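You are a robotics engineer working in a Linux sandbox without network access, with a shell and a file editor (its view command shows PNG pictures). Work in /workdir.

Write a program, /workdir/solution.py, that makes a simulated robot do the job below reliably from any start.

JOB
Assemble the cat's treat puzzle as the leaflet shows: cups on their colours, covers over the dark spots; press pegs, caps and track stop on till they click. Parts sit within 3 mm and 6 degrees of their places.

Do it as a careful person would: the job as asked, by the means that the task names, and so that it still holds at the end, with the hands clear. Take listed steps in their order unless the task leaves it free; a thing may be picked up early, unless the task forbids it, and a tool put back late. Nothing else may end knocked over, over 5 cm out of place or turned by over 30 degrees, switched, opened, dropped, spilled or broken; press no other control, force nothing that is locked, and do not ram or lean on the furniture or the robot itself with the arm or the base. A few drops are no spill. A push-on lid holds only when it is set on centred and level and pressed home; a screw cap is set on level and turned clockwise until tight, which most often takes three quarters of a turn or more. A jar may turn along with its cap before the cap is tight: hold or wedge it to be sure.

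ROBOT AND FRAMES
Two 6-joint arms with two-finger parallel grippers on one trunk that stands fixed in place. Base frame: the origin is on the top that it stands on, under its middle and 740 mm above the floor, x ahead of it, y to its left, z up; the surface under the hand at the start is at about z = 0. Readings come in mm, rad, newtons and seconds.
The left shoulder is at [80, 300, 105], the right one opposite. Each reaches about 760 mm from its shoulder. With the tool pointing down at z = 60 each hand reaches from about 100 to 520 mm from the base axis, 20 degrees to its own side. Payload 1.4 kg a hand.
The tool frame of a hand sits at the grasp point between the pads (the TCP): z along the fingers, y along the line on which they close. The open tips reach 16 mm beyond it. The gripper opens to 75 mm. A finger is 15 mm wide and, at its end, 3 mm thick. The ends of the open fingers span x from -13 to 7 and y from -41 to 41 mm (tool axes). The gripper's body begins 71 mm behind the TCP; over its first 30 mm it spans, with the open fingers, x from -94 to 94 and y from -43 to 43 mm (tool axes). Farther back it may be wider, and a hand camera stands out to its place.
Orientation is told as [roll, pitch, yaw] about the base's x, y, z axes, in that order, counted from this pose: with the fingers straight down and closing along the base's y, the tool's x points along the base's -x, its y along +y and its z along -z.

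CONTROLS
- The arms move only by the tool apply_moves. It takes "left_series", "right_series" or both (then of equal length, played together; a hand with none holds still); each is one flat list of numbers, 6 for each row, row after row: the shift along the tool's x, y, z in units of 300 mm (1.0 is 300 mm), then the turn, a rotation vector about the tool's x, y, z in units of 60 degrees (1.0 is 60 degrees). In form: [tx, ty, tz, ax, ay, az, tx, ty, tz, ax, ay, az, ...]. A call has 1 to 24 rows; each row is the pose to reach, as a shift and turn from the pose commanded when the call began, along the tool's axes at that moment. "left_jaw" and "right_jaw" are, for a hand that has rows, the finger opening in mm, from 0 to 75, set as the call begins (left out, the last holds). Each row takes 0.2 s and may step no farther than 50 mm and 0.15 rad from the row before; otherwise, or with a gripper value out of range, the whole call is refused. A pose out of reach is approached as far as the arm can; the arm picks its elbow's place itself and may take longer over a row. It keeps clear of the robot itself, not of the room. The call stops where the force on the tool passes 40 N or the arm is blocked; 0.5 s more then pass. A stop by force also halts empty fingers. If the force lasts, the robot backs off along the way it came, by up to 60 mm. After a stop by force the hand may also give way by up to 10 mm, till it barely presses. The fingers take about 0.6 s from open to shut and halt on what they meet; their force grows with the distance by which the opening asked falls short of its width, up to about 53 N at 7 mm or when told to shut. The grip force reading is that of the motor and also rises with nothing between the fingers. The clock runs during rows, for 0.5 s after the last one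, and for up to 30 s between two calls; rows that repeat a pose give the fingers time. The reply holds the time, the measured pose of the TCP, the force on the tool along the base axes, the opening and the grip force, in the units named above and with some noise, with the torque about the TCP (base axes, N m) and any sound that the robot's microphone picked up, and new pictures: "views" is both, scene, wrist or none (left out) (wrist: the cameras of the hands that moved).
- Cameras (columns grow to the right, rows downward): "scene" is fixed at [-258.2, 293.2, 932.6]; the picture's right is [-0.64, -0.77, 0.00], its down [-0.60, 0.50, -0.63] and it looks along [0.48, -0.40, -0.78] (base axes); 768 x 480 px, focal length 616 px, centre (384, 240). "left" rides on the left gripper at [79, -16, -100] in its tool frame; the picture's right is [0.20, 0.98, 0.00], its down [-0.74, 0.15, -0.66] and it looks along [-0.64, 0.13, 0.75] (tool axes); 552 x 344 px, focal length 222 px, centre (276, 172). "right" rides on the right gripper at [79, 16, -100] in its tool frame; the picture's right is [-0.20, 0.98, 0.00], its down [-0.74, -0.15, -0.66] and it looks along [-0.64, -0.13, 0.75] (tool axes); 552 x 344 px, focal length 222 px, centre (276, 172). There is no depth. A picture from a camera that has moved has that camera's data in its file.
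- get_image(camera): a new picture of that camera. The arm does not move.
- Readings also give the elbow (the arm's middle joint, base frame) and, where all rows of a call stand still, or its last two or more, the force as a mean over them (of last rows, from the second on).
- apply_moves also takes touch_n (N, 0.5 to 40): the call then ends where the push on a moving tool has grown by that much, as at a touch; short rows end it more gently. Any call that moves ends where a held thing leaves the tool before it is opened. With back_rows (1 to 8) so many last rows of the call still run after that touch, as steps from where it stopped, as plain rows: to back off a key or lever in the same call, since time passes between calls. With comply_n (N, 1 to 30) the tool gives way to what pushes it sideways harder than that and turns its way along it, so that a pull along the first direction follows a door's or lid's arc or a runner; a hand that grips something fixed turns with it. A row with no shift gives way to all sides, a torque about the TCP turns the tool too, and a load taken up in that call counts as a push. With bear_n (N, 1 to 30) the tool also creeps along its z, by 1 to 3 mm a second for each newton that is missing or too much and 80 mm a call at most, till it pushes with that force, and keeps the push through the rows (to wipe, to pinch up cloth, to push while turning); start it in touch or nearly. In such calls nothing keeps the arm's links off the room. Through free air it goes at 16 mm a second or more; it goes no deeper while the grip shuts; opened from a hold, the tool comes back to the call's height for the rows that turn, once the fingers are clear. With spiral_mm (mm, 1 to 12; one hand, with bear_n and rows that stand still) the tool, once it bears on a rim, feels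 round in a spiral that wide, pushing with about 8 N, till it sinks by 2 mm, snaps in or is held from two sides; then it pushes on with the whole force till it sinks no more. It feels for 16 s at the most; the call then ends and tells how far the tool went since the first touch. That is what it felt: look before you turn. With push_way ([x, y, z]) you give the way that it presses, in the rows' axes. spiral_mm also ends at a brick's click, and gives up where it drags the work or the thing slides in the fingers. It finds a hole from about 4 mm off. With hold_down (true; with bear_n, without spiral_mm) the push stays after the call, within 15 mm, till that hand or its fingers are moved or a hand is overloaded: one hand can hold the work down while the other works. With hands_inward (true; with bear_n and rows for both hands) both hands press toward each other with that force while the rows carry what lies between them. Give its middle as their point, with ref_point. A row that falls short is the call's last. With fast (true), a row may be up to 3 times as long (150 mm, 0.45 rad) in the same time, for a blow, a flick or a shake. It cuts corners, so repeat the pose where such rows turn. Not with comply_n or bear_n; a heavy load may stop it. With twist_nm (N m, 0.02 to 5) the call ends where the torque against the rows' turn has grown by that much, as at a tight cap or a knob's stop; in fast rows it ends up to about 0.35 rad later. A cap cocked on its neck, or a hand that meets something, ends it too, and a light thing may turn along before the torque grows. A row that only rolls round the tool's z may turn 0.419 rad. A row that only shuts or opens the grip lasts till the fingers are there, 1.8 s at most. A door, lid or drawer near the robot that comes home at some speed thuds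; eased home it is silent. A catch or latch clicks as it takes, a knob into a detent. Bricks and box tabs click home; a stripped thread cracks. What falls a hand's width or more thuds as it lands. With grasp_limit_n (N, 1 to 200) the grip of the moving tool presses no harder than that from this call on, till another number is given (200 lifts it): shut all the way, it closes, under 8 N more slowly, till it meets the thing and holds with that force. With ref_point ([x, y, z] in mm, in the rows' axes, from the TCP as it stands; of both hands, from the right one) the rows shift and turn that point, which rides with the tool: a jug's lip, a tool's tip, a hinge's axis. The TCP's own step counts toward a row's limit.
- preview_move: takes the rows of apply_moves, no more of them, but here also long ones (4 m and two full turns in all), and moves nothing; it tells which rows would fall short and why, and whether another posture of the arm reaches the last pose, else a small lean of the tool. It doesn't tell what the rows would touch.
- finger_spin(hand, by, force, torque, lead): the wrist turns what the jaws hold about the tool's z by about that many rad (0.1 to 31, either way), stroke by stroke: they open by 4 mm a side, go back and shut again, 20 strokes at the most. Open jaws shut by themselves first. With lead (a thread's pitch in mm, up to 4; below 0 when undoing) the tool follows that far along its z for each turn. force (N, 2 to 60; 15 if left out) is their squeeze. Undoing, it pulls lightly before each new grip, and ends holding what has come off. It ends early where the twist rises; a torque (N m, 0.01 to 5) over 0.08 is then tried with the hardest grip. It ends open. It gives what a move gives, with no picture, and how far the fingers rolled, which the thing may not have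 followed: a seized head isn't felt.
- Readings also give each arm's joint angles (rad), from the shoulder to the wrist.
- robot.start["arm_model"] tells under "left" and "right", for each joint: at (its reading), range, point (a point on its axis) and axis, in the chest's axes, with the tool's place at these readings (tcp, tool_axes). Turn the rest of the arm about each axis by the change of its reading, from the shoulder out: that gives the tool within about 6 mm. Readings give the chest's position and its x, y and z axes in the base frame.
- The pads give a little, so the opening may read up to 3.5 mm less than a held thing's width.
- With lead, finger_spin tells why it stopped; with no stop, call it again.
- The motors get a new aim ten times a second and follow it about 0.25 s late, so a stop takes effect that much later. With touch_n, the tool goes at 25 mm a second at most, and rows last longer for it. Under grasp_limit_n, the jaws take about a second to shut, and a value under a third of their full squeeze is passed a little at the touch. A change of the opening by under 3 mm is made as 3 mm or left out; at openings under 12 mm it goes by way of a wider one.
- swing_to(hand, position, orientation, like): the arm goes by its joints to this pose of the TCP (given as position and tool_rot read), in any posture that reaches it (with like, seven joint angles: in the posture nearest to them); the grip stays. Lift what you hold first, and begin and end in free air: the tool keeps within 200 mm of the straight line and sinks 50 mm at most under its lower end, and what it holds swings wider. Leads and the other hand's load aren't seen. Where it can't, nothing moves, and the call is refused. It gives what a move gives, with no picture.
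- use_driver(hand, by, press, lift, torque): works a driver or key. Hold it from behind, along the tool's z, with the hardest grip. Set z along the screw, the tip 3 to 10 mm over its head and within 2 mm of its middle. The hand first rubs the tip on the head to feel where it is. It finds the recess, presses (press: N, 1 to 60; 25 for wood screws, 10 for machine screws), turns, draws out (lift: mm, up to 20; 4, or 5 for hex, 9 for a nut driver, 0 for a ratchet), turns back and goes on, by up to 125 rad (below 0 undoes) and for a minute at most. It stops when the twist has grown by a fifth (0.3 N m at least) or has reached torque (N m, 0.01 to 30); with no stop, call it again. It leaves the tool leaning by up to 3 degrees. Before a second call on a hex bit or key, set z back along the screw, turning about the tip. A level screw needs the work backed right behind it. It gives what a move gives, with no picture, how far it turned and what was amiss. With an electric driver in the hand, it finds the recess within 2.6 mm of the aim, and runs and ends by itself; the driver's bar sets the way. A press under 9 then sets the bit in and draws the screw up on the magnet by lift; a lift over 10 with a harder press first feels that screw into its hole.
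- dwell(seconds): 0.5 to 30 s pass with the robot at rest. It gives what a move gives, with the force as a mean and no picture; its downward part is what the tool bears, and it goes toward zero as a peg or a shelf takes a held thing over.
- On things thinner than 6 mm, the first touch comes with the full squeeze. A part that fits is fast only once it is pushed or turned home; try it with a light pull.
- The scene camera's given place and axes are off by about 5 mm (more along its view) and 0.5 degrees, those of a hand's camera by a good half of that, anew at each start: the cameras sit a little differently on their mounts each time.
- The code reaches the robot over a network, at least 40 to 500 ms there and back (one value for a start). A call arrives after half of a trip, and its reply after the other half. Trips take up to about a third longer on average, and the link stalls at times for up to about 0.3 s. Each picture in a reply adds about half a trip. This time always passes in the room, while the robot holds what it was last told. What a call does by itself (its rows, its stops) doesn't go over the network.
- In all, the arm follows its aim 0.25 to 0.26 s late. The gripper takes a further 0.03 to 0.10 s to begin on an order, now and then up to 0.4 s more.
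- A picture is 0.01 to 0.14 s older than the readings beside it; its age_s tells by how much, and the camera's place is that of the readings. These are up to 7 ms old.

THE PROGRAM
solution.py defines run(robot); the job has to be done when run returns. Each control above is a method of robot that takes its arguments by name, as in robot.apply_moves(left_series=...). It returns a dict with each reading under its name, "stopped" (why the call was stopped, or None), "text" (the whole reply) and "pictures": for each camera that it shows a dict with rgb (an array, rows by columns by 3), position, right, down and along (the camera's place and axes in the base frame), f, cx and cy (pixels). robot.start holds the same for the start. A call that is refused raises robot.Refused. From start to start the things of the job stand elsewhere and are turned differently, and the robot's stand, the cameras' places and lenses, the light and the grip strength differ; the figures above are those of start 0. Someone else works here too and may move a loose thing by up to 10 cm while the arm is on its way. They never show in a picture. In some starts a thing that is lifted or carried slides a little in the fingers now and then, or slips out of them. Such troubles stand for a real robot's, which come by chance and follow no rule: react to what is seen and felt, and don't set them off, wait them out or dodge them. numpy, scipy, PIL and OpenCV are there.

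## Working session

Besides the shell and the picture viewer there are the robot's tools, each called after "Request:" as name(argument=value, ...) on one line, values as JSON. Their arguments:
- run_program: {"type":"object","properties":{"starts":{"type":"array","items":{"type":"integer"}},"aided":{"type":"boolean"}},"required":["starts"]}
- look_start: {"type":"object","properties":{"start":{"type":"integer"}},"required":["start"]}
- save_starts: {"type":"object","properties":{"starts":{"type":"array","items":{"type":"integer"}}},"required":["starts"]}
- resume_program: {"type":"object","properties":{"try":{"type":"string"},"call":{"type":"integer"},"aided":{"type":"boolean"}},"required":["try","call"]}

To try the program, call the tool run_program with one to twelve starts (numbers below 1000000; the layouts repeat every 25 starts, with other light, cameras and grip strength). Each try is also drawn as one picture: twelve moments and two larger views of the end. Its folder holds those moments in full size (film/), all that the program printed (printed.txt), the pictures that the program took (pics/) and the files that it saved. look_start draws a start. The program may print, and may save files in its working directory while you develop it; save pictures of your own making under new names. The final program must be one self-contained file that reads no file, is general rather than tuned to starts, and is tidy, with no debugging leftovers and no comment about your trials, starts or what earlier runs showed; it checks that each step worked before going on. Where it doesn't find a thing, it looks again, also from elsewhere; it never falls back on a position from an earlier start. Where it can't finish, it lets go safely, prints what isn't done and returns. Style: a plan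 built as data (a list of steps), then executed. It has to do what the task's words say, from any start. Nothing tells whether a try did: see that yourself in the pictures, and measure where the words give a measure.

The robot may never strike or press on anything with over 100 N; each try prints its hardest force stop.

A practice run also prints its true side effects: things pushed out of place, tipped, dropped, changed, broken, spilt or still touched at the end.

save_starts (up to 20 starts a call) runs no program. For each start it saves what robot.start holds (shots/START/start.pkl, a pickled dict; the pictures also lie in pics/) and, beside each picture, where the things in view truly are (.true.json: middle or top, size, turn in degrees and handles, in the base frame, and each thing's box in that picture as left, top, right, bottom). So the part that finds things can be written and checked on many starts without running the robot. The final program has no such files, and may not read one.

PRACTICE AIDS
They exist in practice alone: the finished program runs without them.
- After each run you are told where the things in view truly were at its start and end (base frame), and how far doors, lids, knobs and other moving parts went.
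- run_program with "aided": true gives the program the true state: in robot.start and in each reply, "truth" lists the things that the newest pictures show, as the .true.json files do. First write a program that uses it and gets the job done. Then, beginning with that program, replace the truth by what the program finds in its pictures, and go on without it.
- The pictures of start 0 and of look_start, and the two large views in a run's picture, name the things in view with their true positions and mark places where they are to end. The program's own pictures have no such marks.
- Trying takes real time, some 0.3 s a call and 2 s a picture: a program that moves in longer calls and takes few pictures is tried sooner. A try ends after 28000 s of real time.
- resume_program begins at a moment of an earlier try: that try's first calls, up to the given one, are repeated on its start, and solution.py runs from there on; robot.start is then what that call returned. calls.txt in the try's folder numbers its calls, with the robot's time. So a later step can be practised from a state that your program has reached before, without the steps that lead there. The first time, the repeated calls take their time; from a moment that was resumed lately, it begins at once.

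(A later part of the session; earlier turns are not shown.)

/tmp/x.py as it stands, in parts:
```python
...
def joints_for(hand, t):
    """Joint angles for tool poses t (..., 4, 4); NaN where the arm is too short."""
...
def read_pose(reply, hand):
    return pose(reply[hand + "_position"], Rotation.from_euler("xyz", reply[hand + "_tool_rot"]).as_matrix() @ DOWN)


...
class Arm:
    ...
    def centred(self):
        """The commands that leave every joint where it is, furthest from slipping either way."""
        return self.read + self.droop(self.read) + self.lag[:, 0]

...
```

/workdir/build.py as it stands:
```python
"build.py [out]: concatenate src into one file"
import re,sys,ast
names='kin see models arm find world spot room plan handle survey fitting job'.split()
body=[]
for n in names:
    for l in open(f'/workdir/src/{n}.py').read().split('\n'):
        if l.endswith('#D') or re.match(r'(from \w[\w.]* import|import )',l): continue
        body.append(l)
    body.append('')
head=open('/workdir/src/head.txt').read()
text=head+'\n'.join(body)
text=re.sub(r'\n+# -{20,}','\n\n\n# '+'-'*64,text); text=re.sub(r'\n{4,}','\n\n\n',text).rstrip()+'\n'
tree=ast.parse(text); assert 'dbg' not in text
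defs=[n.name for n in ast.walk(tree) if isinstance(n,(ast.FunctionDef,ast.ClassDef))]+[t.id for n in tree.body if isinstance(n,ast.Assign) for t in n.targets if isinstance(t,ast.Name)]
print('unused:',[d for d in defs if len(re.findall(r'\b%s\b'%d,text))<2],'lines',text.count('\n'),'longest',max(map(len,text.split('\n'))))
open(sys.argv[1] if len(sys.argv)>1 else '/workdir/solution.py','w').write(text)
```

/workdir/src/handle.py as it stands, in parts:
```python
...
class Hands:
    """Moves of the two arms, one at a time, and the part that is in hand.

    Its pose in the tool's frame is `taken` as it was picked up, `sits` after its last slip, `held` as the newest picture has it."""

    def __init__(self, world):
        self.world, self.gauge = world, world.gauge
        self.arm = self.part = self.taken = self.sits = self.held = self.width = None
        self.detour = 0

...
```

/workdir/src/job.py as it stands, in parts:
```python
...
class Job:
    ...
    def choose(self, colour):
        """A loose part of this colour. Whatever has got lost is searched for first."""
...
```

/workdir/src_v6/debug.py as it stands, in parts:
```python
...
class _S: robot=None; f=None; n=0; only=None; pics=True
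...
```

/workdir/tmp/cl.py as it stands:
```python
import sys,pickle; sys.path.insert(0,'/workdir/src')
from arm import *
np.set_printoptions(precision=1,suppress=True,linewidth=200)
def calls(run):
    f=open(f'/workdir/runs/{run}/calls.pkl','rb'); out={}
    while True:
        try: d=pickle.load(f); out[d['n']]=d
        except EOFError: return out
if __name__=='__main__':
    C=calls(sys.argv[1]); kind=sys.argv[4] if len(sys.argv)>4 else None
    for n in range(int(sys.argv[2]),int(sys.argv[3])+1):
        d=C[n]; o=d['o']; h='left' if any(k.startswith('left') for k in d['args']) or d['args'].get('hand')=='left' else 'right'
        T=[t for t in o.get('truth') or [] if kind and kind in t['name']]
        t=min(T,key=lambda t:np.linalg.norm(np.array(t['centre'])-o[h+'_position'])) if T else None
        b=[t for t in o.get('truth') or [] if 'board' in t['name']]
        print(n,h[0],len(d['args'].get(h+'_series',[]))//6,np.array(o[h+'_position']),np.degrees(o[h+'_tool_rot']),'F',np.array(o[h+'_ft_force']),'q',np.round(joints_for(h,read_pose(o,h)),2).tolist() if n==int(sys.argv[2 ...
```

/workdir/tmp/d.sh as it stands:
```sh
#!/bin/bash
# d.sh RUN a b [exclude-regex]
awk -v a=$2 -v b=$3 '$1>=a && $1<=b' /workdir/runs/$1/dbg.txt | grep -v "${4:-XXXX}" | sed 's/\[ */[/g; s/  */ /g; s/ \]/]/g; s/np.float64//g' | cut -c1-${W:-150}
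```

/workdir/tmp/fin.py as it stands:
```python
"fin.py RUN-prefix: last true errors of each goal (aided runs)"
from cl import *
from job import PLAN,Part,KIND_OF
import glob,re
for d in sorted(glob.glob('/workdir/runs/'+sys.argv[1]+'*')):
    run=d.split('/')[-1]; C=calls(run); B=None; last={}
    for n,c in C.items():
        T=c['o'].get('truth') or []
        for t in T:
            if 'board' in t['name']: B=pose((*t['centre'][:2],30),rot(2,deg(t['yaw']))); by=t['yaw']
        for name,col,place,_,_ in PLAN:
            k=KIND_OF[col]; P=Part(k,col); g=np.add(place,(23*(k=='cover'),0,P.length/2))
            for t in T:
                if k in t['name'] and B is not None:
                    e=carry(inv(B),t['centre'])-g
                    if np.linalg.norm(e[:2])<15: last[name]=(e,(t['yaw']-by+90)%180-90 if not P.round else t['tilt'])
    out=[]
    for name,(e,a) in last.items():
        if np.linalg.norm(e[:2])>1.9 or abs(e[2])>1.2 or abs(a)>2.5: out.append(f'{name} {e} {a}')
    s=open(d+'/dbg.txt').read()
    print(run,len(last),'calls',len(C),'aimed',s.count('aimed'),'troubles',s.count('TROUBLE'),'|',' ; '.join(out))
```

```bash
cd /workdir; sed -n 120,356p src/arm.py
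```

```text
    def learn(self, model, guess, spread, fit):
        """Take in an outline fit that began at `guess` with the covariance `spread`."""
        told = np.linalg.inv(fit.cov) - np.linalg.inv(spread)
        pull = np.linalg.solve(spread, untwist(inv(guess) @ fit.t))
        prior, x = np.linalg.inv(self.cov), self.x
        for _ in range(3 if np.linalg.norm(fit.t[:3, 3] - guess[:3, 3]) > 2 else 1):
            t, slope = self.expect(model, x)
            info = prior + slope.T @ told @ slope
            x = x + np.linalg.solve(info, slope.T @ (pull - told @ untwist(inv(fit.t) @ t)) - prior @ (x - self.x))
        cov = np.linalg.inv(info)
        self.x, self.cov = x, (cov + cov.T) / 2

    def learn_place(self, model, axes, values, noise):
        """Take in where the point that the model gives lies along these axes."""
        t, slope = self.expect(model)
        h = axes @ t[:3, :3] @ slope[:3]
        gain = self.cov @ h.T @ np.linalg.inv(h @ self.cov @ h.T + np.eye(len(h)) * noise ** 2)
        self.x, self.cov = self.x + gain @ (values - axes @ t[:3, 3]), self.cov - gain @ h @ self.cov


class Stance:
    """An arm's readings at one moment, and its true poses then, as the gauge's state x tells them."""

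    def __init__(self, gauge, hand, read, slack):
        self.gauge, self.hand, self.read, self.slack, self.load = gauge, hand, read, slack, gravity(hand, read)

    def joints(self, x=None):
        return self.read + self.gauge.error(self.hand, self.load, self.slack, x)

    def tool(self, x=None):
        return self.gauge.tool(self.hand, self.joints(x), x)

    def camera(self, x=None):
        return self.tool(x) @ self.gauge.mount(self.hand, x)


class Arm:
    """One arm, moved along paths of true joint angles; makes up for sag, friction and backlash."""

    def __init__(self, robot, hand, gauge):
        self.robot, self.hand, self.gauge = robot, hand, gauge
        self.read = joints_for(hand, read_pose(robot.start, hand))
        self.slack = np.zeros(6)
        self.aim = self.read + self.droop(self.read)
        self.lag = np.c_[np.zeros(6), STICTION]
        self.lag_cov = np.tile(np.diag([0.004, 0.002]) ** 2, (6, 1, 1))
        self.opening = self.jaw = robot.start[hand + "_opening"]
        self.reply, self.halted, self.synced = robot.start, False, False
        self.wrist_trail, self.clicks = np.array([0.004, 0.006]), 0

    def droop(self, q):
        return droop_under(gravity(self.hand, q))

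    @property
    def q(self):
        return self.stance().joints()

    @property
    def tool(self):
        return self.stance().tool()

    def stance(self):
        return Stance(self.gauge, self.hand, self.read.copy(), self.slack.copy())

    def centred(self):
        """The commands that leave every joint where it is, furthest from slipping either way."""
        return self.read + self.droop(self.read) + self.lag[:, 0]

    def sync(self):
        """Rows count from the last commanded pose, which is unknown at first and after a stop: command one outright."""
        aim = np.clip(self.centred(), JOINT_LOW + 0.008, JOINT_HIGH - 0.008)
        t = forward(self.hand, aim)
        try:
            reply = self.robot.swing_to(hand=self.hand, position=t[:3, 3].tolist(), like=self.reply[self.hand + "_joint angles"],
                                        orientation=Rotation.from_matrix(t[:3, :3] @ DOWN).as_euler("xyz").tolist())
        except self.robot.Refused:
            return
        self.take(reply, [aim], False)
        self.synced = not reply["stopped"]

    def commands(self, path):
        """Joint commands that drag the joints along a path of true angles."""
        load = gravity(self.hand, path)
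        centre, band = self.lag.T
        slack, at, trail = self.slack, self.q, self.aim - self.read - self.droop(self.read) - centre
        out = []
        for q, droop, weight in zip(path, self.droop(path), load):
            go = np.abs(q - at) > 0.0005
            slack, trail = np.where(go, np.sign(q - at), slack), np.where(go, np.sign(q - at) * band, trail)
            at = np.where(go, q, at)
            out.append(at - self.gauge.error(self.hand, weight, slack) + droop + centre + trail)
        return np.array(out)

    def send(self, aims, jaw=None, look=False, free=True, **options):
        """Play joint commands as rows, in as many calls as that takes; a stop ends it."""
        aims = self.short_steps(np.clip(aims, JOINT_LOW + 0.008, JOINT_HIGH - 0.008))
        self.jaw = self.jaw if jaw is None else float(np.clip(jaw, 0, 75))
        for first in range(0, len(aims), 24):
            batch = aims[first:first + 24]
            rows = [untwist(t) / np.repeat([300, np.pi / 3], 3) for t in inv(forward(self.hand, self.aim)) @ forward(self.hand, batch)]
            asked = {self.hand + "_series": np.ravel(rows).tolist(), **options}
            if jaw is not None and first == 0:
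                asked[self.hand + "_jaw"] = self.jaw
            if look and first + 24 >= len(aims):
                asked["views"] = "wrist"
            reply = self.robot.apply_moves(**asked)
            self.halted = bool(reply["stopped"]) or "out of reach" in reply["text"]
            self.take(reply, batch, free and not self.halted)
            if self.halted:
                self.aim, self.synced = self.centred(), False
                break

    def short_steps(self, aims):
        """The same commands with rows put in between where a step would be too long."""
        out = [self.aim]
        for aim in aims:
            step = untwist(inv(forward(self.hand, out[-1])) @ forward(self.hand, aim))
            count = int(max(np.linalg.norm(step[:3]) / 48, np.linalg.norm(step[3:]) / 0.144)) + 1
            out += list(np.linspace(out[-1], aim, count + 1)[1:])
        return np.array(out[1:])

    def take(self, reply, aims, free):
        """Follow the backlash through the rows, and learn how the joints trail their commands."""
        read = joints_for(self.hand, read_pose(reply, self.hand))
        self.clicks += "snap" in reply["text"] or "click" in reply["text"]
        centre, band = self.lag.T
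        at, heading, turned = self.read, np.zeros(6), np.zeros(6)
        pulled = aims - self.droop(aims) - centre if free else []
        for k, aim in enumerate(list(pulled) + [read]):
            now = np.clip(at, aim - band, aim + band) if k < len(pulled) else read
            if k < len(pulled):
                heading = np.where(np.abs(now - at) > 0.0003, np.sign(now - at), heading)
            if k != len(pulled) - 1:
                self.slack = np.clip(self.slack + (now - at) / PLAY, -1, 1)
                turned, at = turned + np.abs(now - at), now
        self.gauge.moved(self.hand, turned)
        self.lag_cov[:, 0, 0] += 0.0003 ** 2 + np.minimum(turned.max(), 0.5) * 0.002 ** 2
        trail = aims[-1] - read - self.droop(read)
        for j in np.flatnonzero(heading * self.synced):
            h = np.array([1, heading[j]])
            gain = self.lag_cov[j] @ h / (h @ self.lag_cov[j] @ h + (STICTION[j] / 3) ** 2)
            self.lag[j] += gain * np.clip(trail[j] - h @ self.lag[j], -0.02, 0.02)
            self.lag_cov[j] -= np.outer(gain, h @ self.lag_cov[j]) - np.diag([0, 0.0002 ** 2])
        self.lag[:, 1] = np.clip(self.lag[:, 1], STICTION / 3, STICTION * 2)
        self.aim, self.read, self.reply, self.opening = aims[-1], read, reply, reply[self.hand + "_opening"]

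    def paced(self, path, speed):
        """Rows along a dense path: `speed` mm a row at the most, easing in and out."""
        path = np.r_[[self.q], path]
        t = forward(self.hand, path)
        turns = Rotation.from_matrix(np.swapaxes(t[:-1, :3, :3], 1, 2) @ t[1:, :3, :3]).magnitude()
        steps = np.maximum(np.linalg.norm(np.diff(t[:, :3, 3], axis=0), axis=1), np.maximum(turns, np.abs(np.diff(path, axis=0)).max(1) * 0.6) * 320)
        along = np.r_[0, np.cumsum(steps + 1e-9)]
        count = int(along[-1] / speed + 1.6)
        pace = np.minimum(np.minimum(np.arange(count) + 1, 2 * (count - np.arange(count)) - 1), 3.0 if count > 2 else 1.5)
        pace[-1] = min(pace[-1], 1)
        marks = np.cumsum(pace) / pace.sum() * along[-1]
        return np.stack([np.interp(marks, along, column) for column in path.T], -1)

    def follow(self, path, speed=42, rest=0, **options):
        aims = self.commands(self.paced(path, speed))
        self.send(np.r_[aims, np.tile(aims[-1], (rest, 1))], **options)

    def line(self, target, start=None):
        """True joint angles along the straight way to a tool pose."""
        start = self.tool if start is None else start
        turn = Rotation.from_matrix(start[:3, :3].T @ target[:3, :3]).as_rotvec()
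        share = np.linspace(0, 1, int(np.linalg.norm(target[:3, 3] - start[:3, 3]) / 8 + np.linalg.norm(turn) * 20) + 2)[1:, None]
        return self.gauge.joints(self.hand, pose(start[:3, 3] + share * (target - start)[:3, 3], start[:3, :3] @ Rotation.from_rotvec(share * turn).as_matrix()))

    def stay(self, rows=1, **options):
        self.send(np.tile(self.centred(), (rows, 1)), free=False, **options)

    def miss(self, target, point):
        """How far a point that rides with the tool is from its place at the target pose, and the turn that is missing."""
        now = self.tool
        return np.r_[carry(target, point) - carry(now, point), Rotation.from_matrix(target[:3, :3] @ now[:3, :3].T).as_rotvec()]

    def nudge(self, target, point, rows=2, **options):
        """One short move that takes the point to its place at the target pose; the wrist rests if it can."""
        q, miss = self.q, self.miss(target, point)
        slope = jacobian(self.hand, q, point)
        step = np.linalg.solve(slope, miss)
        step[3:] *= np.abs(step[3:]) > 0.007
        step[:3] = np.linalg.solve(slope[:3, :3], miss[:3] - slope[:3, 3:] @ step[3:])
        self.send(self.commands(q + step * np.minimum(np.arange(1, rows + 1) / max(rows - 1, 1), 1)[:, None]), **options)

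    def settle(self, target, point, within=0.4, tries=4, **options):
        """Nudge the point until it is there; gives the distance that is left."""
        for _ in range(tries):
            miss = self.miss(target, point)
            if np.linalg.norm(miss[:3]) < within and np.linalg.norm(miss[3:]) < 0.015:
                break
            self.nudge(target, point, **options)
            if self.halted:
                break
        return np.linalg.norm(self.miss(target, point)[:3])

    def trim(self, point, place, within=0.4, tries=5):
        """With two wrist joints alone, shift a point of the tool till a dip would take it through `place`."""
        for _ in range(tries):
            slope, miss = jacobian(self.hand, self.q, point)[:3], place - carry(self.tool, point)
            step = np.linalg.solve(np.c_[slope[:, 3:5], slope @ self.downward(point)], miss)[:2]
            off = np.abs(step) * np.linalg.norm(slope[:, 3:5], axis=0) > within
            if not off.any():
                break
            back, on = self.centred(), self.centred()
            back[3:5] += off * (step - 0.011 - self.lag[3:5, 1])
            on[3:5] += off * (step + self.wrist_trail)
            wanted = self.read[3:5] + step
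            self.send([back, back, on], free=False)
            self.wrist_trail += 0.3 * off * np.clip(wanted - self.read[3:5], -0.006, 0.006)

    def downward(self, point):
        """The turns of the joints that lower a point of the tool by 1 mm: of the shoulder alone, if its lever is long."""
        slope = jacobian(self.hand, self.q, point)
        return np.eye(6)[1] / -slope[2, 1] if slope[2, 1] < -230 else np.linalg.solve(slope, -np.eye(6)[2]) * (0, 1, 1, 1, 0, 0)

    def dip(self, point, by):
        """Lower a point of the tool with as few joints as may be; a negative amount raises it."""
        turn = self.downward(point) * by
        moving = np.abs(turn) > 0.002
        self.send(self.centred() + np.sign(turn) * moving * self.lag[:, 1] + turn * np.array([[0.25], [0.65], [1]]), free=False)

    def give(self, point):
        """How far the commands must lead the joints for each newton that a point of the tool presses down with."""
        return -jacobian(self.hand, self.q, point)[2] / STIFFNESS

    def stir(self, point, reach, push=0):
        """Circle a point of the tool with the wrist, out to `reach` mm, under the load that it bears; then bear down, and ease off."""
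        lever = np.linalg.norm(jacobian(self.hand, self.q, point)[:3, 3:5], axis=0)
        radii = np.r_[np.linspace(1.5, reach, 15), [2.0] * (6 if push else 0)][:, None]
        angles = np.arange(len(radii)) * 1.2
        aims = np.tile(self.aim, (len(radii) + 2, 1))
        aims[:-2, 3:5] += np.c_[np.cos(angles), np.sin(angles)] * (radii / lever + self.lag[3:5, 1])
        aims[15:-2] += self.give(point) * push * np.minimum(np.arange(1, len(radii) - 14) / 3, 1)[:, None]
        self.send(aims, free=False)
```

```bash
cd /workdir; cat > resume_stub.py <<'E'
import sys; sys.path.insert(0,'/workdir/src')
import debug, job, os, glob
from job import *
RUN,N,ONLY='033_start114',131,[3]
debug._S.resume=max(f for f in glob.glob(f'/workdir/runs/{RUN}/s/*.pkl') if int(f[-8:-4])<=N); debug._S.only=ONLY
orig=job.dbg_resume
def run(robot):
    reply=robot.start
    def res(J,P):
        J,left=orig(J,P); debug._S.robot.n=N
        for h,a in J.world.arms.items():
            a.read=joints_for(h,read_pose(reply,h)); a.synced=False; a.reply=dict(reply,pictures={}); a.aim=a.centred(); a.opening=a.jaw=reply[h+'_opening']
        part=J.choose(left[0][1]); part.lost=True; part.failures=1
        J.hands.arm=max(J.world.arms.values(),key=lambda a:np.abs(a.read-PARKED).sum()); part.t=J.hands.arm.tool
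        return J,left
    job.dbg_resume=res
    job.run(robot)
E
cp resume_stub.py solution.py; sed -n 128,133p runs/033_start114/calls.txt | cut -c1-120
```

```text
128 341.2 s apply_moves
129 342.8 s apply_moves
130 343.8 s apply_moves
131 344.7 s apply_moves
132 356.9 s apply_moves
133 357.8 s apply_moves
```

Request:
resume_program(try="033_start114", call=131, aided=true)

```text
start 114: the program ran to its end; ended at 415 s after 31 calls; force stops 0; side effects: none; picture: runs/034_start114/film.png
truly, at the start (base frame, mm): puzzle board middle [325.0, 100.0, 23.0], turned -90.0 degrees; red treat cup middle [339.0, 509.0, 22.0], turned 172.0 degrees; yellow treat cup middle [90.0, 136.0, 22.0], turned -100.0 degrees; green treat cup middle [314.0, 396.0, 22.0], turned -24.0 degrees; blue treat cup middle [230.0, 610.0, 22.0], turned -72.0 degrees; teal slider middle [490.0, 124.0, 16.0], turned 48.0 degrees; teal slider middle [155.0, -12.0, 16.0], turned 174.0 degrees; teal slider middle [248.0, -231.0, 16.0], turned 30.0 degrees; swivel cover middle [550.0, 507.0, 13.0], turned -174.0 degrees; swivel cover middle [160.0, 321.0, 13.0], turned -161.0 degrees; track stop middle [467.0, -109.0, 10.0], turned -106.0 degrees; pivot cap middle [246.0, 407.0, 9.0], turned 153.0 degrees; pivot cap middle [193.0, 442.0, 9.0], turned 87.0 degrees; orange peg middle [394.0, -137.0, 8.0], turned 22.0 degrees; orange peg middle [265.0, -160.0, 8.0], turned 83.0 degrees; orange peg middle [236.0, -348.0, 8.0], turned 52.0 degrees
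truly, at the end (base frame, mm): puzzle board middle [325.0, 100.0, 23.0], turned -90.0 degrees; red treat cup middle [339.0, 509.0, 22.0], turned 172.0 degrees; yellow treat cup middle [90.0, 136.0, 22.0], turned -100.0 degrees; green treat cup middle [314.0, 396.0, 22.0], turned -24.0 degrees; blue treat cup middle [230.0, 610.0, 22.0], turned -72.0 degrees; teal slider middle [261.0, 184.0, 46.0], turned -90.0 degrees; teal slider middle [261.0, 139.0, 46.0], turned 89.0 degrees; swivel cover middle [550.0, 507.0, 13.0], turned -174.0 degrees; swivel cover middle [160.0, 321.0, 13.0], turned -161.0 degrees; track stop middle [261.0, 90.0, 37.0], turned 60.0 degrees; pivot cap middle [246.0, 407.0, 9.0], turned 153.0 degrees; pivot cap middle [193.0, 442.0, 9.0], turned 87.0 degrees; orange peg middle [394.0, -137.0, 8.0], turned 22.0 degrees; orange peg middle [265.0, -160.0, 8.0], turned 83.0 degrees; orange peg middle [236.0, -348.0, 8.0], turned 52.0 degrees; orange peg middle [118.0, -226.0, 8.0], turned 122.0 degrees
the puzzle is assembled
```

```bash
cd /workdir/tmp; W=150 ./d.sh 034_start114 0 999 "board " | head -40
```

```text
131 ===== track stop clock 0 cpu 1
132 search black [(array([272., 93., 35.]), (0.75))]
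132 take left cost 44.5 lean -53 roll 0 open 34 [272.2 93.1 35.5] 1
134 any way 2 0.26 0.93
134 part ['34/73', '34/90', '77/86'] [3.4 2.8 6.8] axis 44 ('true', array([3.4, 0.6, 0.]), -120.0, 34)
134 take left cost 0.0 lean 0 roll 0 open 34 [271.4 96.6 45.] 0
135 any way 3 0.92 0.93
135 part ['49/64', '51/64', '59/64'] [-1.9 -1.2 0.3] axis 6 ('true', array([1.5, -0.6, 0.4]), -120.0, 34)
137 grasp [0.6 -3.2 -0.6] opening 19.1 53.4
138 held 40/43 [-0.8 0. -0.4] [-0. -0.1 0.1] 
140 held 42/43 [-0.1 0. -0.1] [-0. -0. 0.1] 
142 down at 0.3
144 take left cost 0.0 lean 0 roll 0 open 34 [139.6 20.9 21.] 0
145 part ['42/50', '44/50', '44/50'] [-0.7 0.1 -0.1] axis -156 ('true', array([1.8, 0.1, -0.1]), 61.0, 0)
145 end 42 ratio 1.09
147 grasp [1. -0.2 -0.] opening 19.3 53.2
148 held 30/31 [0.1 0. -0.1] [-0. 0. -0.] 
149 held 14/15 [-0. 0. -0.] [-0. -0. -0.] 
150 held 10/10 [-0. 0. -0.] [0. -0. -0.] 
152 aimed [-0.2 -0.2] [0.5 0.2 16.9] tilt 0.2 bias [0. 0. 0.]
153 sink [-1. -0.8 9.6] true [-0.5 -1. 11.] t1
154 sink [-0.3 0. 1.4] true [-0.5 0. 3.] t1
155 held 8/8 [-0. 0. -0.] [0. -0. -0.] 
155 in [0.4 -0.2 1.4] true [0.5 0. 3.] t1
156 press 12 [0.1 -1.5 -0.9] [-0.4, -0.6, 8.4] 0 true [-0.5 0. 1.] t1
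157 press 19 [0. -2. -1.3] [1.5, -1.0, 16.6] 0 true [-0.5 0. 1.] t1
158 !! left joints allow a turn about the tool's z of: [1.047, -3.142] / heard: snap
158 press 25 [-0.3 -2.1 -2.5] [0.0, 0.5, 20.8] 1 true [-0.5 0. 0.] t0
161 DONE 23/24 c0.81 [-0.7 0. -0.] true [-0.5 0. 0.] t0
161 ===== track stop clock 411 cpu 18
162 END clock 415 cpu 18
```

```bash
cd /workdir; python build.py /tmp/x.py; cp drop_stub.py solution.py
```

```text
unused: ['run'] lines 2375 longest 173
```

Request:
run_program(starts=[118,119,120,121,122,123], aided=true)

```text
start 118: the program ran to its end; ended at 1585 s after 745 calls; force stops 0; side effects: none; picture: runs/035_start118/film.png
truly, at the start (base frame, mm): puzzle board middle [325.0, -299.0, 23.0], turned -88.0 degrees; red treat cup middle [70.0, 78.0, 22.0], turned -42.0 degrees; yellow treat cup middle [276.0, -9.0, 22.0], turned -25.0 degrees; green treat cup middle [508.0, -37.0, 22.0], turned -92.0 degrees; blue treat cup middle [177.0, 70.0, 22.0], turned -58.0 degrees; teal slider middle [359.0, -574.0, 16.0], turned -155.0 degrees; teal slider middle [316.0, -757.0, 16.0], turned 89.0 degrees; teal slider middle [125.0, -564.0, 16.0], turned -30.0 degrees; swivel cover middle [446.0, 36.0, 13.0], turned 18.0 degrees; swivel cover middle [78.0, -106.0, 13.0], turned -104.0 degrees; track stop middle [479.0, -262.0, 10.0], turned -50.0 degrees; pivot cap middle [469.0, 104.0, 9.0], turned -118.0 degrees; pivot cap middle [443.0, 189.0, 9.0], turned 108.0 degrees; orange peg middle [396.0, -725.0, 8.0], turned 69.0 degrees; orange peg middle [276.0, -512.0, 8.0], turned 10.0 degrees; orange peg middle [362.0, -654.0, 8.0], turned -85.0 degrees
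truly, at the end (base frame, mm): puzzle board middle [324.0, -299.0, 23.0], turned -88.0 degrees; red treat cup middle [382.0, -150.0, 38.0], turned -133.0 degrees; yellow treat cup middle [384.0, -209.0, 38.0], turned -22.0 degrees; green treat cup middle [388.0, -269.0, 38.0], turned -93.0 degrees; blue treat cup middle [390.0, -329.0, 38.0], turned -144.0 degrees; teal slider middle [255.0, -174.0, 46.0], turned -88.0 degrees; teal slider middle [259.0, -263.0, 46.0], turned -88.0 degrees; teal slider middle [257.0, -218.0, 46.0], turned -88.0 degrees; swivel cover middle [324.0, -272.0, 43.0], turned -88.0 degrees; swivel cover middle [319.0, -171.0, 43.0], turned -89.0 degrees; track stop middle [261.0, -312.0, 37.0], turned -109.0 degrees; pivot cap middle [318.0, -149.0, 48.0], turned -130.0 degrees; pivot cap middle [322.0, -249.0, 48.0], turned -134.0 degrees; orange peg middle [339.0, -385.0, 50.0], turned 93.0 degrees; orange peg middle [362.0, -419.0, 49.0], turned 97.0 degrees; orange peg middle [404.0, -417.0, 49.0], turned -42.0 degrees
failed set()

start 119: the program ran to its end; ended at 1744 s after 745 calls; force stops 0; side effects: none; picture: runs/035_start119/film.png
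truly, at the start (base frame, mm): puzzle board middle [190.0, -14.0, 23.0], turned 100.0 degrees; red treat cup middle [329.0, 274.0, 22.0], turned 93.0 degrees; yellow treat cup middle [204.0, 258.0, 22.0], turned -13.0 degrees; green treat cup middle [572.0, 318.0, 22.0], turned 129.0 degrees; blue treat cup middle [483.0, 315.0, 22.0], turned 53.0 degrees; teal slider middle [369.0, 112.0, 16.0], turned -130.0 degrees; teal slider middle [427.0, 12.0, 16.0], turned -168.0 degrees; teal slider middle [414.0, -363.0, 16.0], turned -178.0 degrees; swivel cover middle [313.0, 369.0, 13.0], turned 173.0 degrees; swivel cover middle [465.0, 464.0, 13.0], turned 139.0 degrees; track stop middle [390.0, -436.0, 10.0], turned 173.0 degrees; pivot cap middle [360.0, 185.0, 9.0], turned -19.0 degrees; orange peg middle [443.0, -118.0, 8.0], turned 5.0 degrees; orange peg middle [297.0, -362.0, 8.0], turned -11.0 degrees; orange peg middle [399.0, -51.0, 8.0], turned -31.0 degrees; orange peg middle [476.0, -468.0, 8.0], turned -162.0 degrees
truly, at the end (base frame, mm): puzzle board middle [192.0, -16.0, 23.0], turned 100.0 degrees; red treat cup middle [153.0, -171.0, 38.0], turned 75.0 degrees; yellow treat cup middle [143.0, -112.0, 38.0], turned 24.0 degrees; green treat cup middle [133.0, -53.0, 38.0], turned 44.0 degrees; blue treat cup middle [122.0, 6.0, 38.0], turned -72.0 degrees; teal slider middle [261.0, -42.0, 46.0], turned -80.0 degrees; teal slider middle [269.0, -87.0, 46.0], turned -80.0 degrees; teal slider middle [276.0, -130.0, 46.0], turned -80.0 degrees; swivel cover middle [213.0, -142.0, 43.0], turned 100.0 degrees; swivel cover middle [196.0, -43.0, 43.0], turned 99.0 degrees; track stop middle [253.0, 5.0, 37.0], turned 33.0 degrees; pivot cap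 middle [200.0, -65.0, 48.0], turned 10.0 degrees; pivot cap middle [217.0, -164.0, 48.0], turned -115.0 degrees; orange peg middle [125.0, 60.0, 49.0], turned -158.0 degrees; orange peg middle [112.0, 131.0, 49.0], turned -134.0 degrees; orange peg middle [154.0, 138.0, 49.0], turned 25.0 degrees
failed set()

start 120: the program ran to its end; ended at 3121 s after 1086 calls; force stops 0; side effects: none; picture: runs/035_start120/film.png
truly, at the start (base frame, mm): puzzle board middle [322.0, -295.0, 23.0], turned -93.0 degrees; red treat cup middle [442.0, 1.0, 22.0], turned 30.0 degrees; yellow treat cup middle [121.0, -174.0, 22.0], turned -178.0 degrees; green treat cup middle [98.0, -80.0, 22.0], turned -167.0 degrees; teal slider middle [107.0, -638.0, 16.0], turned -144.0 degrees; teal slider middle [451.0, -557.0, 16.0], turned -173.0 degrees; teal slider middle [352.0, -712.0, 16.0], turned -95.0 degrees; swivel cover middle [380.0, 131.0, 13.0], turned 69.0 degrees; swivel cover middle [122.0, 5.0, 13.0], turned -22.0 degrees; track stop middle [543.0, -671.0, 10.0], turned -77.0 degrees; pivot cap middle [246.0, 168.0, 9.0], turned -117.0 degrees; pivot cap middle [418.0, -79.0, 9.0], turned -161.0 degrees; orange peg middle [100.0, -481.0, 8.0], turned -28.0 degrees; orange peg middle [438.0, -688.0, 8.0], turned -38.0 degrees; orange peg middle [123.0, -369.0, 8.0], turned 85.0 degrees; orange peg middle [249.0, -582.0, 8.0], turned 37.0 degrees
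truly, at the end (base frame, mm): puzzle board middle [322.0, -294.0, 23.0], turned -93.0 degrees; red treat cup middle [395.0, -153.0, 38.0], turned -34.0 degrees; yellow treat cup middle [391.0, -212.0, 38.0], turned 100.0 degrees; green treat cup middle [387.0, -271.0, 38.0], turned 86.0 degrees; blue treat cup middle [385.0, -331.0, 38.0], turned 45.0 degrees; teal slider middle [264.0, -208.0, 46.0], turned 87.0 degrees; teal slider middle [266.0, -163.0, 46.0], turned 87.0 degrees; teal slider middle [192.0, -529.0, 16.0], turned -133.0 degrees; swivel cover middle [297.0, 111.0, 11.0], turned 84.0 degrees; swivel cover middle [330.0, -167.0, 43.0], turned -93.0 degrees; track stop middle [125.0, -681.0, 21.0], turned 139.0 degrees; pivot cap middle [331.0, -144.0, 48.0], turned 43.0 degrees; orange peg middle [347.0, -418.0, 49.0], turned -47.0 degrees; orange peg middle [371.0, -383.0, 49.0], turned -75.0 degrees; orange peg middle [123.0, -369.0, 8.0], turned 85.0 degrees; orange peg middle [389.0, -420.0, 49.0], turned -164.0 degrees
failed {'cover 2', 'peg 7', 'cap 2', 'track stop', 'slider 3'}

start 121: the program ran to its end; ended at 1896 s after 775 calls; force stops 0; side effects: none; picture: runs/035_start121/film.png
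truly, at the start (base frame, mm): puzzle board middle [322.0, 307.0, 23.0], turned -90.0 degrees; red treat cup middle [80.0, 700.0, 22.0], turned -46.0 degrees; yellow treat cup middle [269.0, 563.0, 22.0], turned -78.0 degrees; green treat cup middle [452.0, 694.0, 22.0], turned -134.0 degrees; blue treat cup middle [68.0, 535.0, 22.0], turned 131.0 degrees; teal slider middle [128.0, -92.0, 16.0], turned 59.0 degrees; teal slider middle [220.0, -5.0, 16.0], turned -88.0 degrees; swivel cover middle [580.0, 552.0, 13.0], turned 49.0 degrees; swivel cover middle [175.0, 549.0, 13.0], turned -135.0 degrees; track stop middle [491.0, 330.0, 10.0], turned -164.0 degrees; pivot cap middle [140.0, 374.0, 9.0], turned -92.0 degrees; pivot cap middle [497.0, 432.0, 9.0], turned -8.0 degrees; orange peg middle [269.0, -112.0, 8.0], turned 121.0 degrees; orange peg middle [478.0, 238.0, 8.0], turned -91.0 degrees; orange peg middle [177.0, 266.0, 8.0], turned -62.0 degrees; orange peg middle [335.0, -72.0, 8.0], turned -31.0 degrees
truly, at the end (base frame, mm): puzzle board middle [322.0, 308.0, 23.0], turned -90.0 degrees; red treat cup middle [386.0, 454.0, 38.0], turned -119.0 degrees; yellow treat cup middle [387.0, 394.0, 38.0], turned -165.0 degrees; green treat cup middle [385.0, 334.0, 38.0], turned 105.0 degrees; blue treat cup middle [387.0, 274.0, 38.0], turned -24.0 degrees; teal slider middle [257.0, 346.0, 46.0], turned -89.0 degrees; teal slider middle [257.0, 390.0, 46.0], turned 90.0 degrees; teal slider middle [257.0, 434.0, 46.0], turned -90.0 degrees; swivel cover middle [323.0, 335.0, 43.0], turned -89.0 degrees; swivel cover middle [321.0, 435.0, 43.0], turned -90.0 degrees; track stop middle [258.0, 297.0, 37.0], turned 75.0 degrees; pivot cap middle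 [159.0, 607.0, 11.0], turned 163.0 degrees; pivot cap middle [322.0, 458.0, 48.0], turned 7.0 degrees; orange peg middle [312.0, 186.0, 49.0], turned -31.0 degrees; orange peg middle [375.0, 149.0, 49.0], turned 123.0 degrees; orange peg middle [354.0, 186.0, 49.0], turned 171.0 degrees
failed {'cap 2'}

start 122: the program ran to its end; ended at 2355 s after 1087 calls; force stops 0; side effects: none; picture: runs/035_start122/film.png
truly, at the start (base frame, mm): puzzle board middle [350.0, 44.0, 23.0], turned 103.0 degrees; red treat cup middle [484.0, 418.0, 22.0], turned -10.0 degrees; yellow treat cup middle [271.0, 375.0, 22.0], turned -67.0 degrees; green treat cup middle [404.0, 460.0, 22.0], turned 92.0 degrees; blue treat cup middle [166.0, 29.0, 22.0], turned 71.0 degrees; teal slider middle [366.0, -224.0, 16.0], turned -153.0 degrees; teal slider middle [146.0, -203.0, 16.0], turned -139.0 degrees; teal slider middle [275.0, -301.0, 16.0], turned -150.0 degrees; swivel cover middle [291.0, 472.0, 13.0], turned -5.0 degrees; swivel cover middle [191.0, 469.0, 13.0], turned -79.0 degrees; track stop middle [451.0, -247.0, 10.0], turned 103.0 degrees; pivot cap middle [222.0, 288.0, 9.0], turned 40.0 degrees; pivot cap middle [270.0, 606.0, 9.0], turned 146.0 degrees; orange peg middle [514.0, -270.0, 8.0], turned -169.0 degrees; orange peg middle [88.0, -39.0, 8.0], turned -107.0 degrees; orange peg middle [482.0, -348.0, 8.0], turned -43.0 degrees
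truly, at the end (base frame, mm): puzzle board middle [351.0, 44.0, 23.0], turned 103.0 degrees; red treat cup middle [322.0, -113.0, 38.0], turned -41.0 degrees; yellow treat cup middle [157.0, -116.0, 22.0], turned 104.0 degrees; green treat cup middle [295.0, 4.0, 38.0], turned -136.0 degrees; blue treat cup middle [280.0, 64.0, 38.0], turned -3.0 degrees; teal slider middle [441.0, -67.0, 46.0], turned -78.0 degrees; teal slider middle [422.0, 22.0, 46.0], turned 102.0 degrees; teal slider middle [431.0, -23.0, 46.0], turned -78.0 degrees; swivel cover middle [379.0, -80.0, 43.0], turned 103.0 degrees; swivel cover middle [357.0, 18.0, 43.0], turned 104.0 degrees; track stop middle [309.0, -54.0, 26.0], turned 138.0 degrees; pivot cap middle [362.0, -5.0, 48.0], turned 143.0 degrees; pivot cap middle [384.0, -102.0, 48.0], turned -6.0 degrees; orange peg middle [321.0, 125.0, 49.0], turned -153.0 degrees; orange peg middle [264.0, 187.0, 49.0], turned 62.0 degrees; orange peg middle [305.0, 196.0, 49.0], turned -152.0 degrees
failed {'yellow cup', 'track stop'}

start 123: the program ran to its end; ended at 2325 s after 981 calls; force stops 0; side effects: none; picture: runs/035_start123/film.png
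truly, at the start (base frame, mm): puzzle board middle [385.0, -286.0, 23.0], turned -90.0 degrees; red treat cup middle [492.0, 17.0, 22.0], turned 98.0 degrees; yellow treat cup middle [255.0, 34.0, 22.0], turned 108.0 degrees; green treat cup middle [377.0, 217.0, 22.0], turned 101.0 degrees; blue treat cup middle [411.0, 40.0, 22.0], turned -131.0 degrees; teal slider middle [178.0, -545.0, 16.0], turned -90.0 degrees; teal slider middle [323.0, -771.0, 16.0], turned 135.0 degrees; teal slider middle [287.0, -542.0, 16.0], turned 75.0 degrees; swivel cover middle [95.0, 92.0, 13.0], turned 5.0 degrees; swivel cover middle [194.0, -145.0, 13.0], turned 122.0 degrees; track stop middle [578.0, -695.0, 10.0], turned -125.0 degrees; pivot cap middle [315.0, 7.0, 9.0], turned -32.0 degrees; pivot cap middle [242.0, 125.0, 9.0], turned 153.0 degrees; orange peg middle [198.0, -359.0, 8.0], turned 25.0 degrees; orange peg middle [383.0, -687.0, 8.0], turned 95.0 degrees; orange peg middle [117.0, -631.0, 8.0], turned -178.0 degrees
truly, at the end (base frame, mm): puzzle board middle [385.0, -286.0, 23.0], turned -90.0 degrees; green treat cup middle [450.0, -259.0, 38.0], turned -79.0 degrees; blue treat cup middle [450.0, -319.0, 38.0], turned 109.0 degrees; teal slider middle [320.0, -204.0, 46.0], turned 90.0 degrees; teal slider middle [321.0, -248.0, 46.0], turned -90.0 degrees; teal slider middle [320.0, -158.0, 46.0], turned -90.0 degrees; swivel cover middle [384.0, -259.0, 43.0], turned -90.0 degrees; swivel cover middle [385.0, -159.0, 43.0], turned -89.0 degrees; track stop middle [321.0, -297.0, 37.0], turned 176.0 degrees; pivot cap middle [384.0, -136.0, 48.0], turned -107.0 degrees; pivot cap middle [385.0, -236.0, 48.0], turned -79.0 degrees; orange peg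 middle [396.0, -372.0, 49.0], turned 158.0 degrees; orange peg middle [418.0, -408.0, 49.0], turned 12.0 degrees; orange peg middle [376.0, -408.0, 49.0], turned 36.0 degrees; orange peg middle [397.0, -445.0, 49.0], turned -46.0 degrees; orange peg middle [460.0, -408.0, 49.0], turned -98.0 degrees
failed set()
```

```bash
cd /workdir/tmp; python fin.py 035; for r in 118 119 120 121 122 123; do echo $r; grep -h "INJECT\|TROUBLE\|FAILED" ../runs/035_start$r/dbg.txt | sed 's/TROUBLE //; s/the part //; s/\[ */[/; s/  */ /g' | grep -v "slipped out" | awk '{k=$0; sub(/^[0-9]+ /,"",k); if(k!=p) printf "%s;",$0; else printf "."; p=k}' | cut -c1-1300; echo; done
```

```text
035_start118 16 calls 745 aimed 17 troubles 9 | peg 1 [-0.7  1.8  0.5] 1 ; peg 3 [-1.3  1.8  0.5] 0 ; peg 5 [0.8 1.  1.5] 5 ; yellow cup [-1.9 -0.9  0. ] 0 ; green cup [-1.7  1.   0. ] 0 ; blue cup [-1.7  0.9  0. ] 0
035_start119 18 calls 745 aimed 18 troubles 11 | 
035_start120 11 calls 1086 aimed 15 troubles 43 | red cup [1.4 1.5 0. ] 0
035_start121 15 calls 775 aimed 19 troubles 19 | 
035_start122 15 calls 1087 aimed 32 troubles 26 | peg 4 [ 7.5  3.5 57.5] 1 ; yellow cup [-0.9 -4.9 39. ] 1
035_start123 15 calls 981 aimed 34 troubles 16 | red cup [-1. -2.  0.] 0 ; yellow cup [ 0. -2.  0.] 0
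118
66 INJECT slider 2 [43.2 -63.4 51.1];145 INJECT track stop [-122.7 3.4 54.8];220 INJECT cover 2 [-61.1 -5.3 55.5];294 INJECT cap 2 [-99.2 45. 51.8];436 INJECT peg 3 [177.2 12.8 74. ];540 INJECT peg 6 [181.3 -89.5 54.7];628 INJECT yellow cup [-127.6 56.9 72.5];638 is not where it was;

119
66 INJECT slider 2 [29.6 -72.9 53.2];96 is not where it was;147 INJECT track stop [-43.8 -96. 70.6];224 INJECT cover 2 [-6.8 -74.5 59.7];247 is not where it was;285 INJECT cap 2 [-41.1 -16.7 62.3];295 has shifted in the fingers;.462 INJECT peg 3 [51.8 -23.5 66.8];590 INJECT peg 6 [13.1 -102.1 68.6];718 INJECT blue cup [30.1 38.5 65.4];

120
47 INJECT slider 1 [144.5 87. 53.8];61 is not where it was;147 is still off its place;....221 the slider does not go between the rails;222 FAILED slider 3;259 INJECT track stop [61.8 -54.7 51.2];269 the place is not free;278 is not where it was;...378 FAILED track stop;415 INJECT cover 2 [-109.6 18.8 54.4];423 the fingers did not close on the part;.434 is not where it was;.456 the hand did not get down to the part;458 FAILED cover 2;469 INJECT cap 1 [-159.7 1.8 44.7];476 is not where it was;.535 there is no way to move the part;......568 FAILED cap 2;571 the table is not where it should be;.589 the place is not free;622 INJECT peg 1 [-64.2 69.9 53.7];899 INJECT peg 6 [122.5 -9.8 74.4];945 the table is not where it should be;.....977 FAILED peg 7;1003 INJECT yellow cup [-143.2 -49.7 71.8];

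121
46 INJECT slider 1 [29. -64. 42.5];139 INJECT track stop [57.3 -45.7 52.4];198 INJECT cover 2 [-101.7 9.3 53.9];217 has shifted in the fingers;241 INJECT cap 1 [-152.6 -33.9 60.5];261 is not where it was;289 there is no way to move the part;......328 FAILED cap 2;363 INJECT peg 1 [122. 31.9 54.4];376 has shifted in the fingers;.383 the place is not free;385 has shifted in the fingers;561 INJECT peg 5 [85.6 10.7 71.5];733 INJECT blue cup [-148.8 -20.2 70.2];

122
105 INJECT slider 3 [-66.2 100.2 54. ];119 the fingers did not close on the part;122 is not where it was;133 the hand did not get down to the part;.213 INJECT track stop [-78.9 61. 52.5];239 there is no way to move the part;....249 FAILED track stop;278 INJECT cover 2 [156.6 -83.4 40.8];318 the table is not where it should be;.352 INJECT cap 1 [-151.1 7.6 45.2];380 has shifted in the fingers;470 INJECT peg 1 [40.9 91.2 54.5];724 INJECT peg 6 [77.4 31.1 80.6];819 INJECT yellow cup [162. -36.1 76.6];831 is not where it was;.864 has shifted in the fingers;943 found no way in;.1023 FAILED yellow cup;1056 is not where it was;

123
44 INJECT slider 1 [130. -74.8 51.7];121 has shifted in the fingers;151 INJECT track stop [-141. -87.2 69.8];163 the fingers did not close on the part;.265 INJECT cover 2 [-124.8 -10.8 59.2];349 found no way in;405 INJECT cap 2 [-159.6 -41. 60.8];417 has shifted in the fingers;.466 INJECT peg 1 [148.6 -50. 54.4];716 INJECT peg 7 [158.4 10.9 56. ];775 INJECT red cup [-160.3 47.8 59.9];857 found no way in;961 is still off its place;.
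```

```bash
cd /workdir/tmp; W=150 ./d.sh 035_start120 47 175 "board \|held" | head -75
```

```text
47 INJECT slider 1 [144.5 87. 53.8]
47 TROUBLE the part slipped out
49 search teal [(array([456., -434., 16.]), (1.0))]
49 take right cost 115.0 lean -12 roll -7 open 32 [456.4 -433.8 15.8] 1
50 part ['93/107', '92/107', '16/108', '20/101', '93/107'] [1.3 2.2 -0.4] axis 17 ('true', array([-3.3, 0.5, -0.6]), 18.0, 124)
54 grasp [-0.5 -0.2 -1.] opening 20.5 24.7
58 down at 7.0
60 take right cost 2.0 lean 0 roll 0 open 32 [438.9 -594. 16.] 0
61 part ['23/106', '11/95', '18/97', '13/90', '23/106'] [9.6 10.6 -0.2] axis -51 ('true', array([0.5, -8.4, -6.2]), -87.0, 90)
61 TROUBLE the part is not where it was
63 search teal [(array([442., -573., 22.]), (0.01))]
64 search teal [(array([443., -576., 22.]), (1.01))]
64 take right cost 51.8 lean -4 roll 7 open 32 [442.7 -575.6 22.] 1
65 part ['84/87', '84/87', '32/100', '24/93', '84/87'] [-0.3 -1.5 -0.5] axis -88 ('true', array([-5.6, -2.1, -0.5]), -87.0, 90)
68 grasp [0.3 -0.1 1.7] opening 16.7 21.2
72 down at 0.1
74 take right cost 2.7 lean 0 roll 0 open 32 [440.9 -593.6 16.] 0
76 part ['58/68', '29/77', '50/77', '22/95', '58/68'] [2.8 23.8 0.2] axis -100 ('true', array([-5.3, 1.2, 0.2]), 80.0, 0)
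76 take right cost 1.3 lean 0 roll 0 open 32 [443.7 -569.8 16.2] 0
77 part ['80/86', '82/87', '61/99', '59/103', '82/87'] [0.2 -0. -0.2] axis -101 ('true', array([-5.2, 1.2, -0.1]), 80.0, 0)
81 grasp [0.7 -1.5 -1.3] opening 16.7 48.4
85 slider down -2.0
86 shoved 149.7 0.0 [150.6 -0.7 0.4] true [150. -0.9 2.] t0 y0
87 shoved 136.7 0.0 [137.8 0.4 -1.1] true [137.9 0.5 0.] t0 y0
88 shoved 125.8 0.0 [125.9 0.8 -1.2] true [125.9 0.8 0.] t0 y0
89 shoved 113.9 0.0 [114.9 0.1 -1.1] true [114.9 0.2 0.] t1 y0
90 shoved 89.9 0.0 [91. -0.2 -1.1] true [90.9 -0. 0.] t1 y0
91 shoved 66.0 0.0 [67.7 0.6 -1.1] true [67.8 0.8 0.] t1 y0
92 shoved 42.7 0.0 [43.7 0.6 -1.] true [43.8 1.5 0.] t1 y0
93 shoved 18.7 0.0 [19.9 0.4 -0.8] true [19.7 1.3 0.] t0 y1
94 shoved -0.7 0.0 [-0.3 -0.2 -0.9] true [-0.2 0.2 0.] t0 y0
96 DONE 87/116 c0.86 [-0.1 -0.2 0.] true [-0.2 0.2 0.] t0 y0
96 ===== slider 2 clock 333 cpu 68
96 take right cost 0.0 lean 0 roll 0 open 32 [99.3 -635.5 16.] 0
98 part ['82/98', '82/98', '40/86', '40/89'] [-0.3 0.8 -0.4] axis 33 ('true', array([-8. , 3.3, -0.5]), -144.0, 0)
100 grasp [-1.2 0.1 0.3] opening 16.7 50.3
106 slider down -3.4
107 shoved 105.1 0.0 [105.5 -2.6 -0.7] true [105.5 -1.9 0.] t1 y1
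109 shoved 92.1 0.0 [92.9 0.4 -0.9] true [93.3 0.5 0.] t0 y1
110 shoved 80.9 0.0 [80.8 0.3 -1.] true [80.3 0.8 0.] t0 y1
111 shoved 68.8 0.0 [70.8 0. -1.2] true [70.3 0.2 0.] t0 y1
112 shoved 45.8 0.0 [46.4 0. -0.9] true [46.3 -0. 0.] t0 y1
113 shoved 21.4 0.0 [20.8 0.3 -1.1] true [20.2 0.6 0.] t0 y1
114 shoved 0.0 0.0 [1.2 -0.2 -0.2] true [1.2 0.6 1.] t0 y1
115 shoved -0.7 0.0 [0.5 -0.2 -0.3] true [0.2 0.6 1.] t0 y1
117 DONE 74/95 c0.92 [0.8 -0.8 -0.] true [0.2 0.6 0.] t0 y0
117 ===== slider 3 clock 389 cpu 73
117 take right cost 5.5 lean 15 roll 0 open 32 [344.7 -713.4 15.9] 0
118 part ['74/81', '73/81', '53/84', '54/84'] [0.5 2.7 -0.6] axis 85 ('true', array([-6.8, 1.3, -0.7]), -95.0, 0)
123 grasp [0.8 -0.1 1.1] opening 17.1 50.0
129 slider down -2.8
130 shoved 60.5 0.0 [58.9 -0.4 1.] true [61.9 -1.9 3.] t1 y-29
131 shoved 47.5 0.0 [49. 2.2 0.9] true [51.7 0.6 3.] t1 y-29
132 shoved 37.0 0.0 [48.9 1.3 -0.4] true [50.8 -0.4 2.] t2 y-30
133 shoved 50.9 0.0 [50.3 -1.9 -1.2] true [52.9 -3.3 1.] t1 y-29
134 shoved 38.3 0.0 [47.6 -0.7 -0.7] true [49.9 -2.5 1.] t2 y-30
135 shoved 49.6 0.0 [49. -1.6 -1.1] true [51.9 -3.4 1.] t1 y-28
137 DONE 71/128 c0.61 [49.8 -0.2 0.] true [51.9 -3.4 0.] t0 y-28
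138 DONE 77/137 c0.88 [50.4 -2.5 0.] true [51.9 -3.4 0.] t0 y-28
141 grasp [0.2 0.5 -0.] opening 16.7 49.9
142 shoved 38.5 0.0 [50.4 -1. 0.9] true [50.8 -0.4 1.] t2 y-24
143 shoved 52.4 0.0 [50.7 -0.6 0.1] true [51.8 -0.4 0.] t0 y-23
144 shoved 38.7 0.0 [50.7 -0.5 1.3] true [51.8 -0.4 1.] t3 y-23
145 shoved 52.7 0.0 [52.3 1.5 0.2] true [53.7 1.7 0.] t0 y-23
147 DONE 60/139 c0.90 [52.7 -1.1 0.] true [53.7 1.7 0.] t0 y-23
147 TROUBLE the part is still off its place
150 DONE 80/144 c0.89 [52.3 1.1 0.] true [53.7 1.7 0.] t0 y-23
152 grasp [0.4 -0.7 1.1] opening 16.7 50.4
153 shoved 40.5 0.0 [51.4 0.7 1.1] true [51.7 1.6 1.] t2 y-23
154 shoved 53.4 0.0 [51.7 0.5 0.3] true [52.7 0.7 0.] t1 y-22
155 shoved 39.7 0.0 [51.2 0. 1.3] true [51.7 0.6 1.] t2 y-23
156 shoved 53.2 0.0 [51.2 -0.2 0.3] true [52.7 0.7 0.] t1 y-22
158 DONE 67/140 c0.90 [51. -0.2 0.] true [52.7 0.7 0.] t0 y-22
158 TROUBLE the part is still off its place
161 DONE 76/149 c0.90 [52.4 0.5 -0.] true [52.7 0.7 0.] t0 y-22
```

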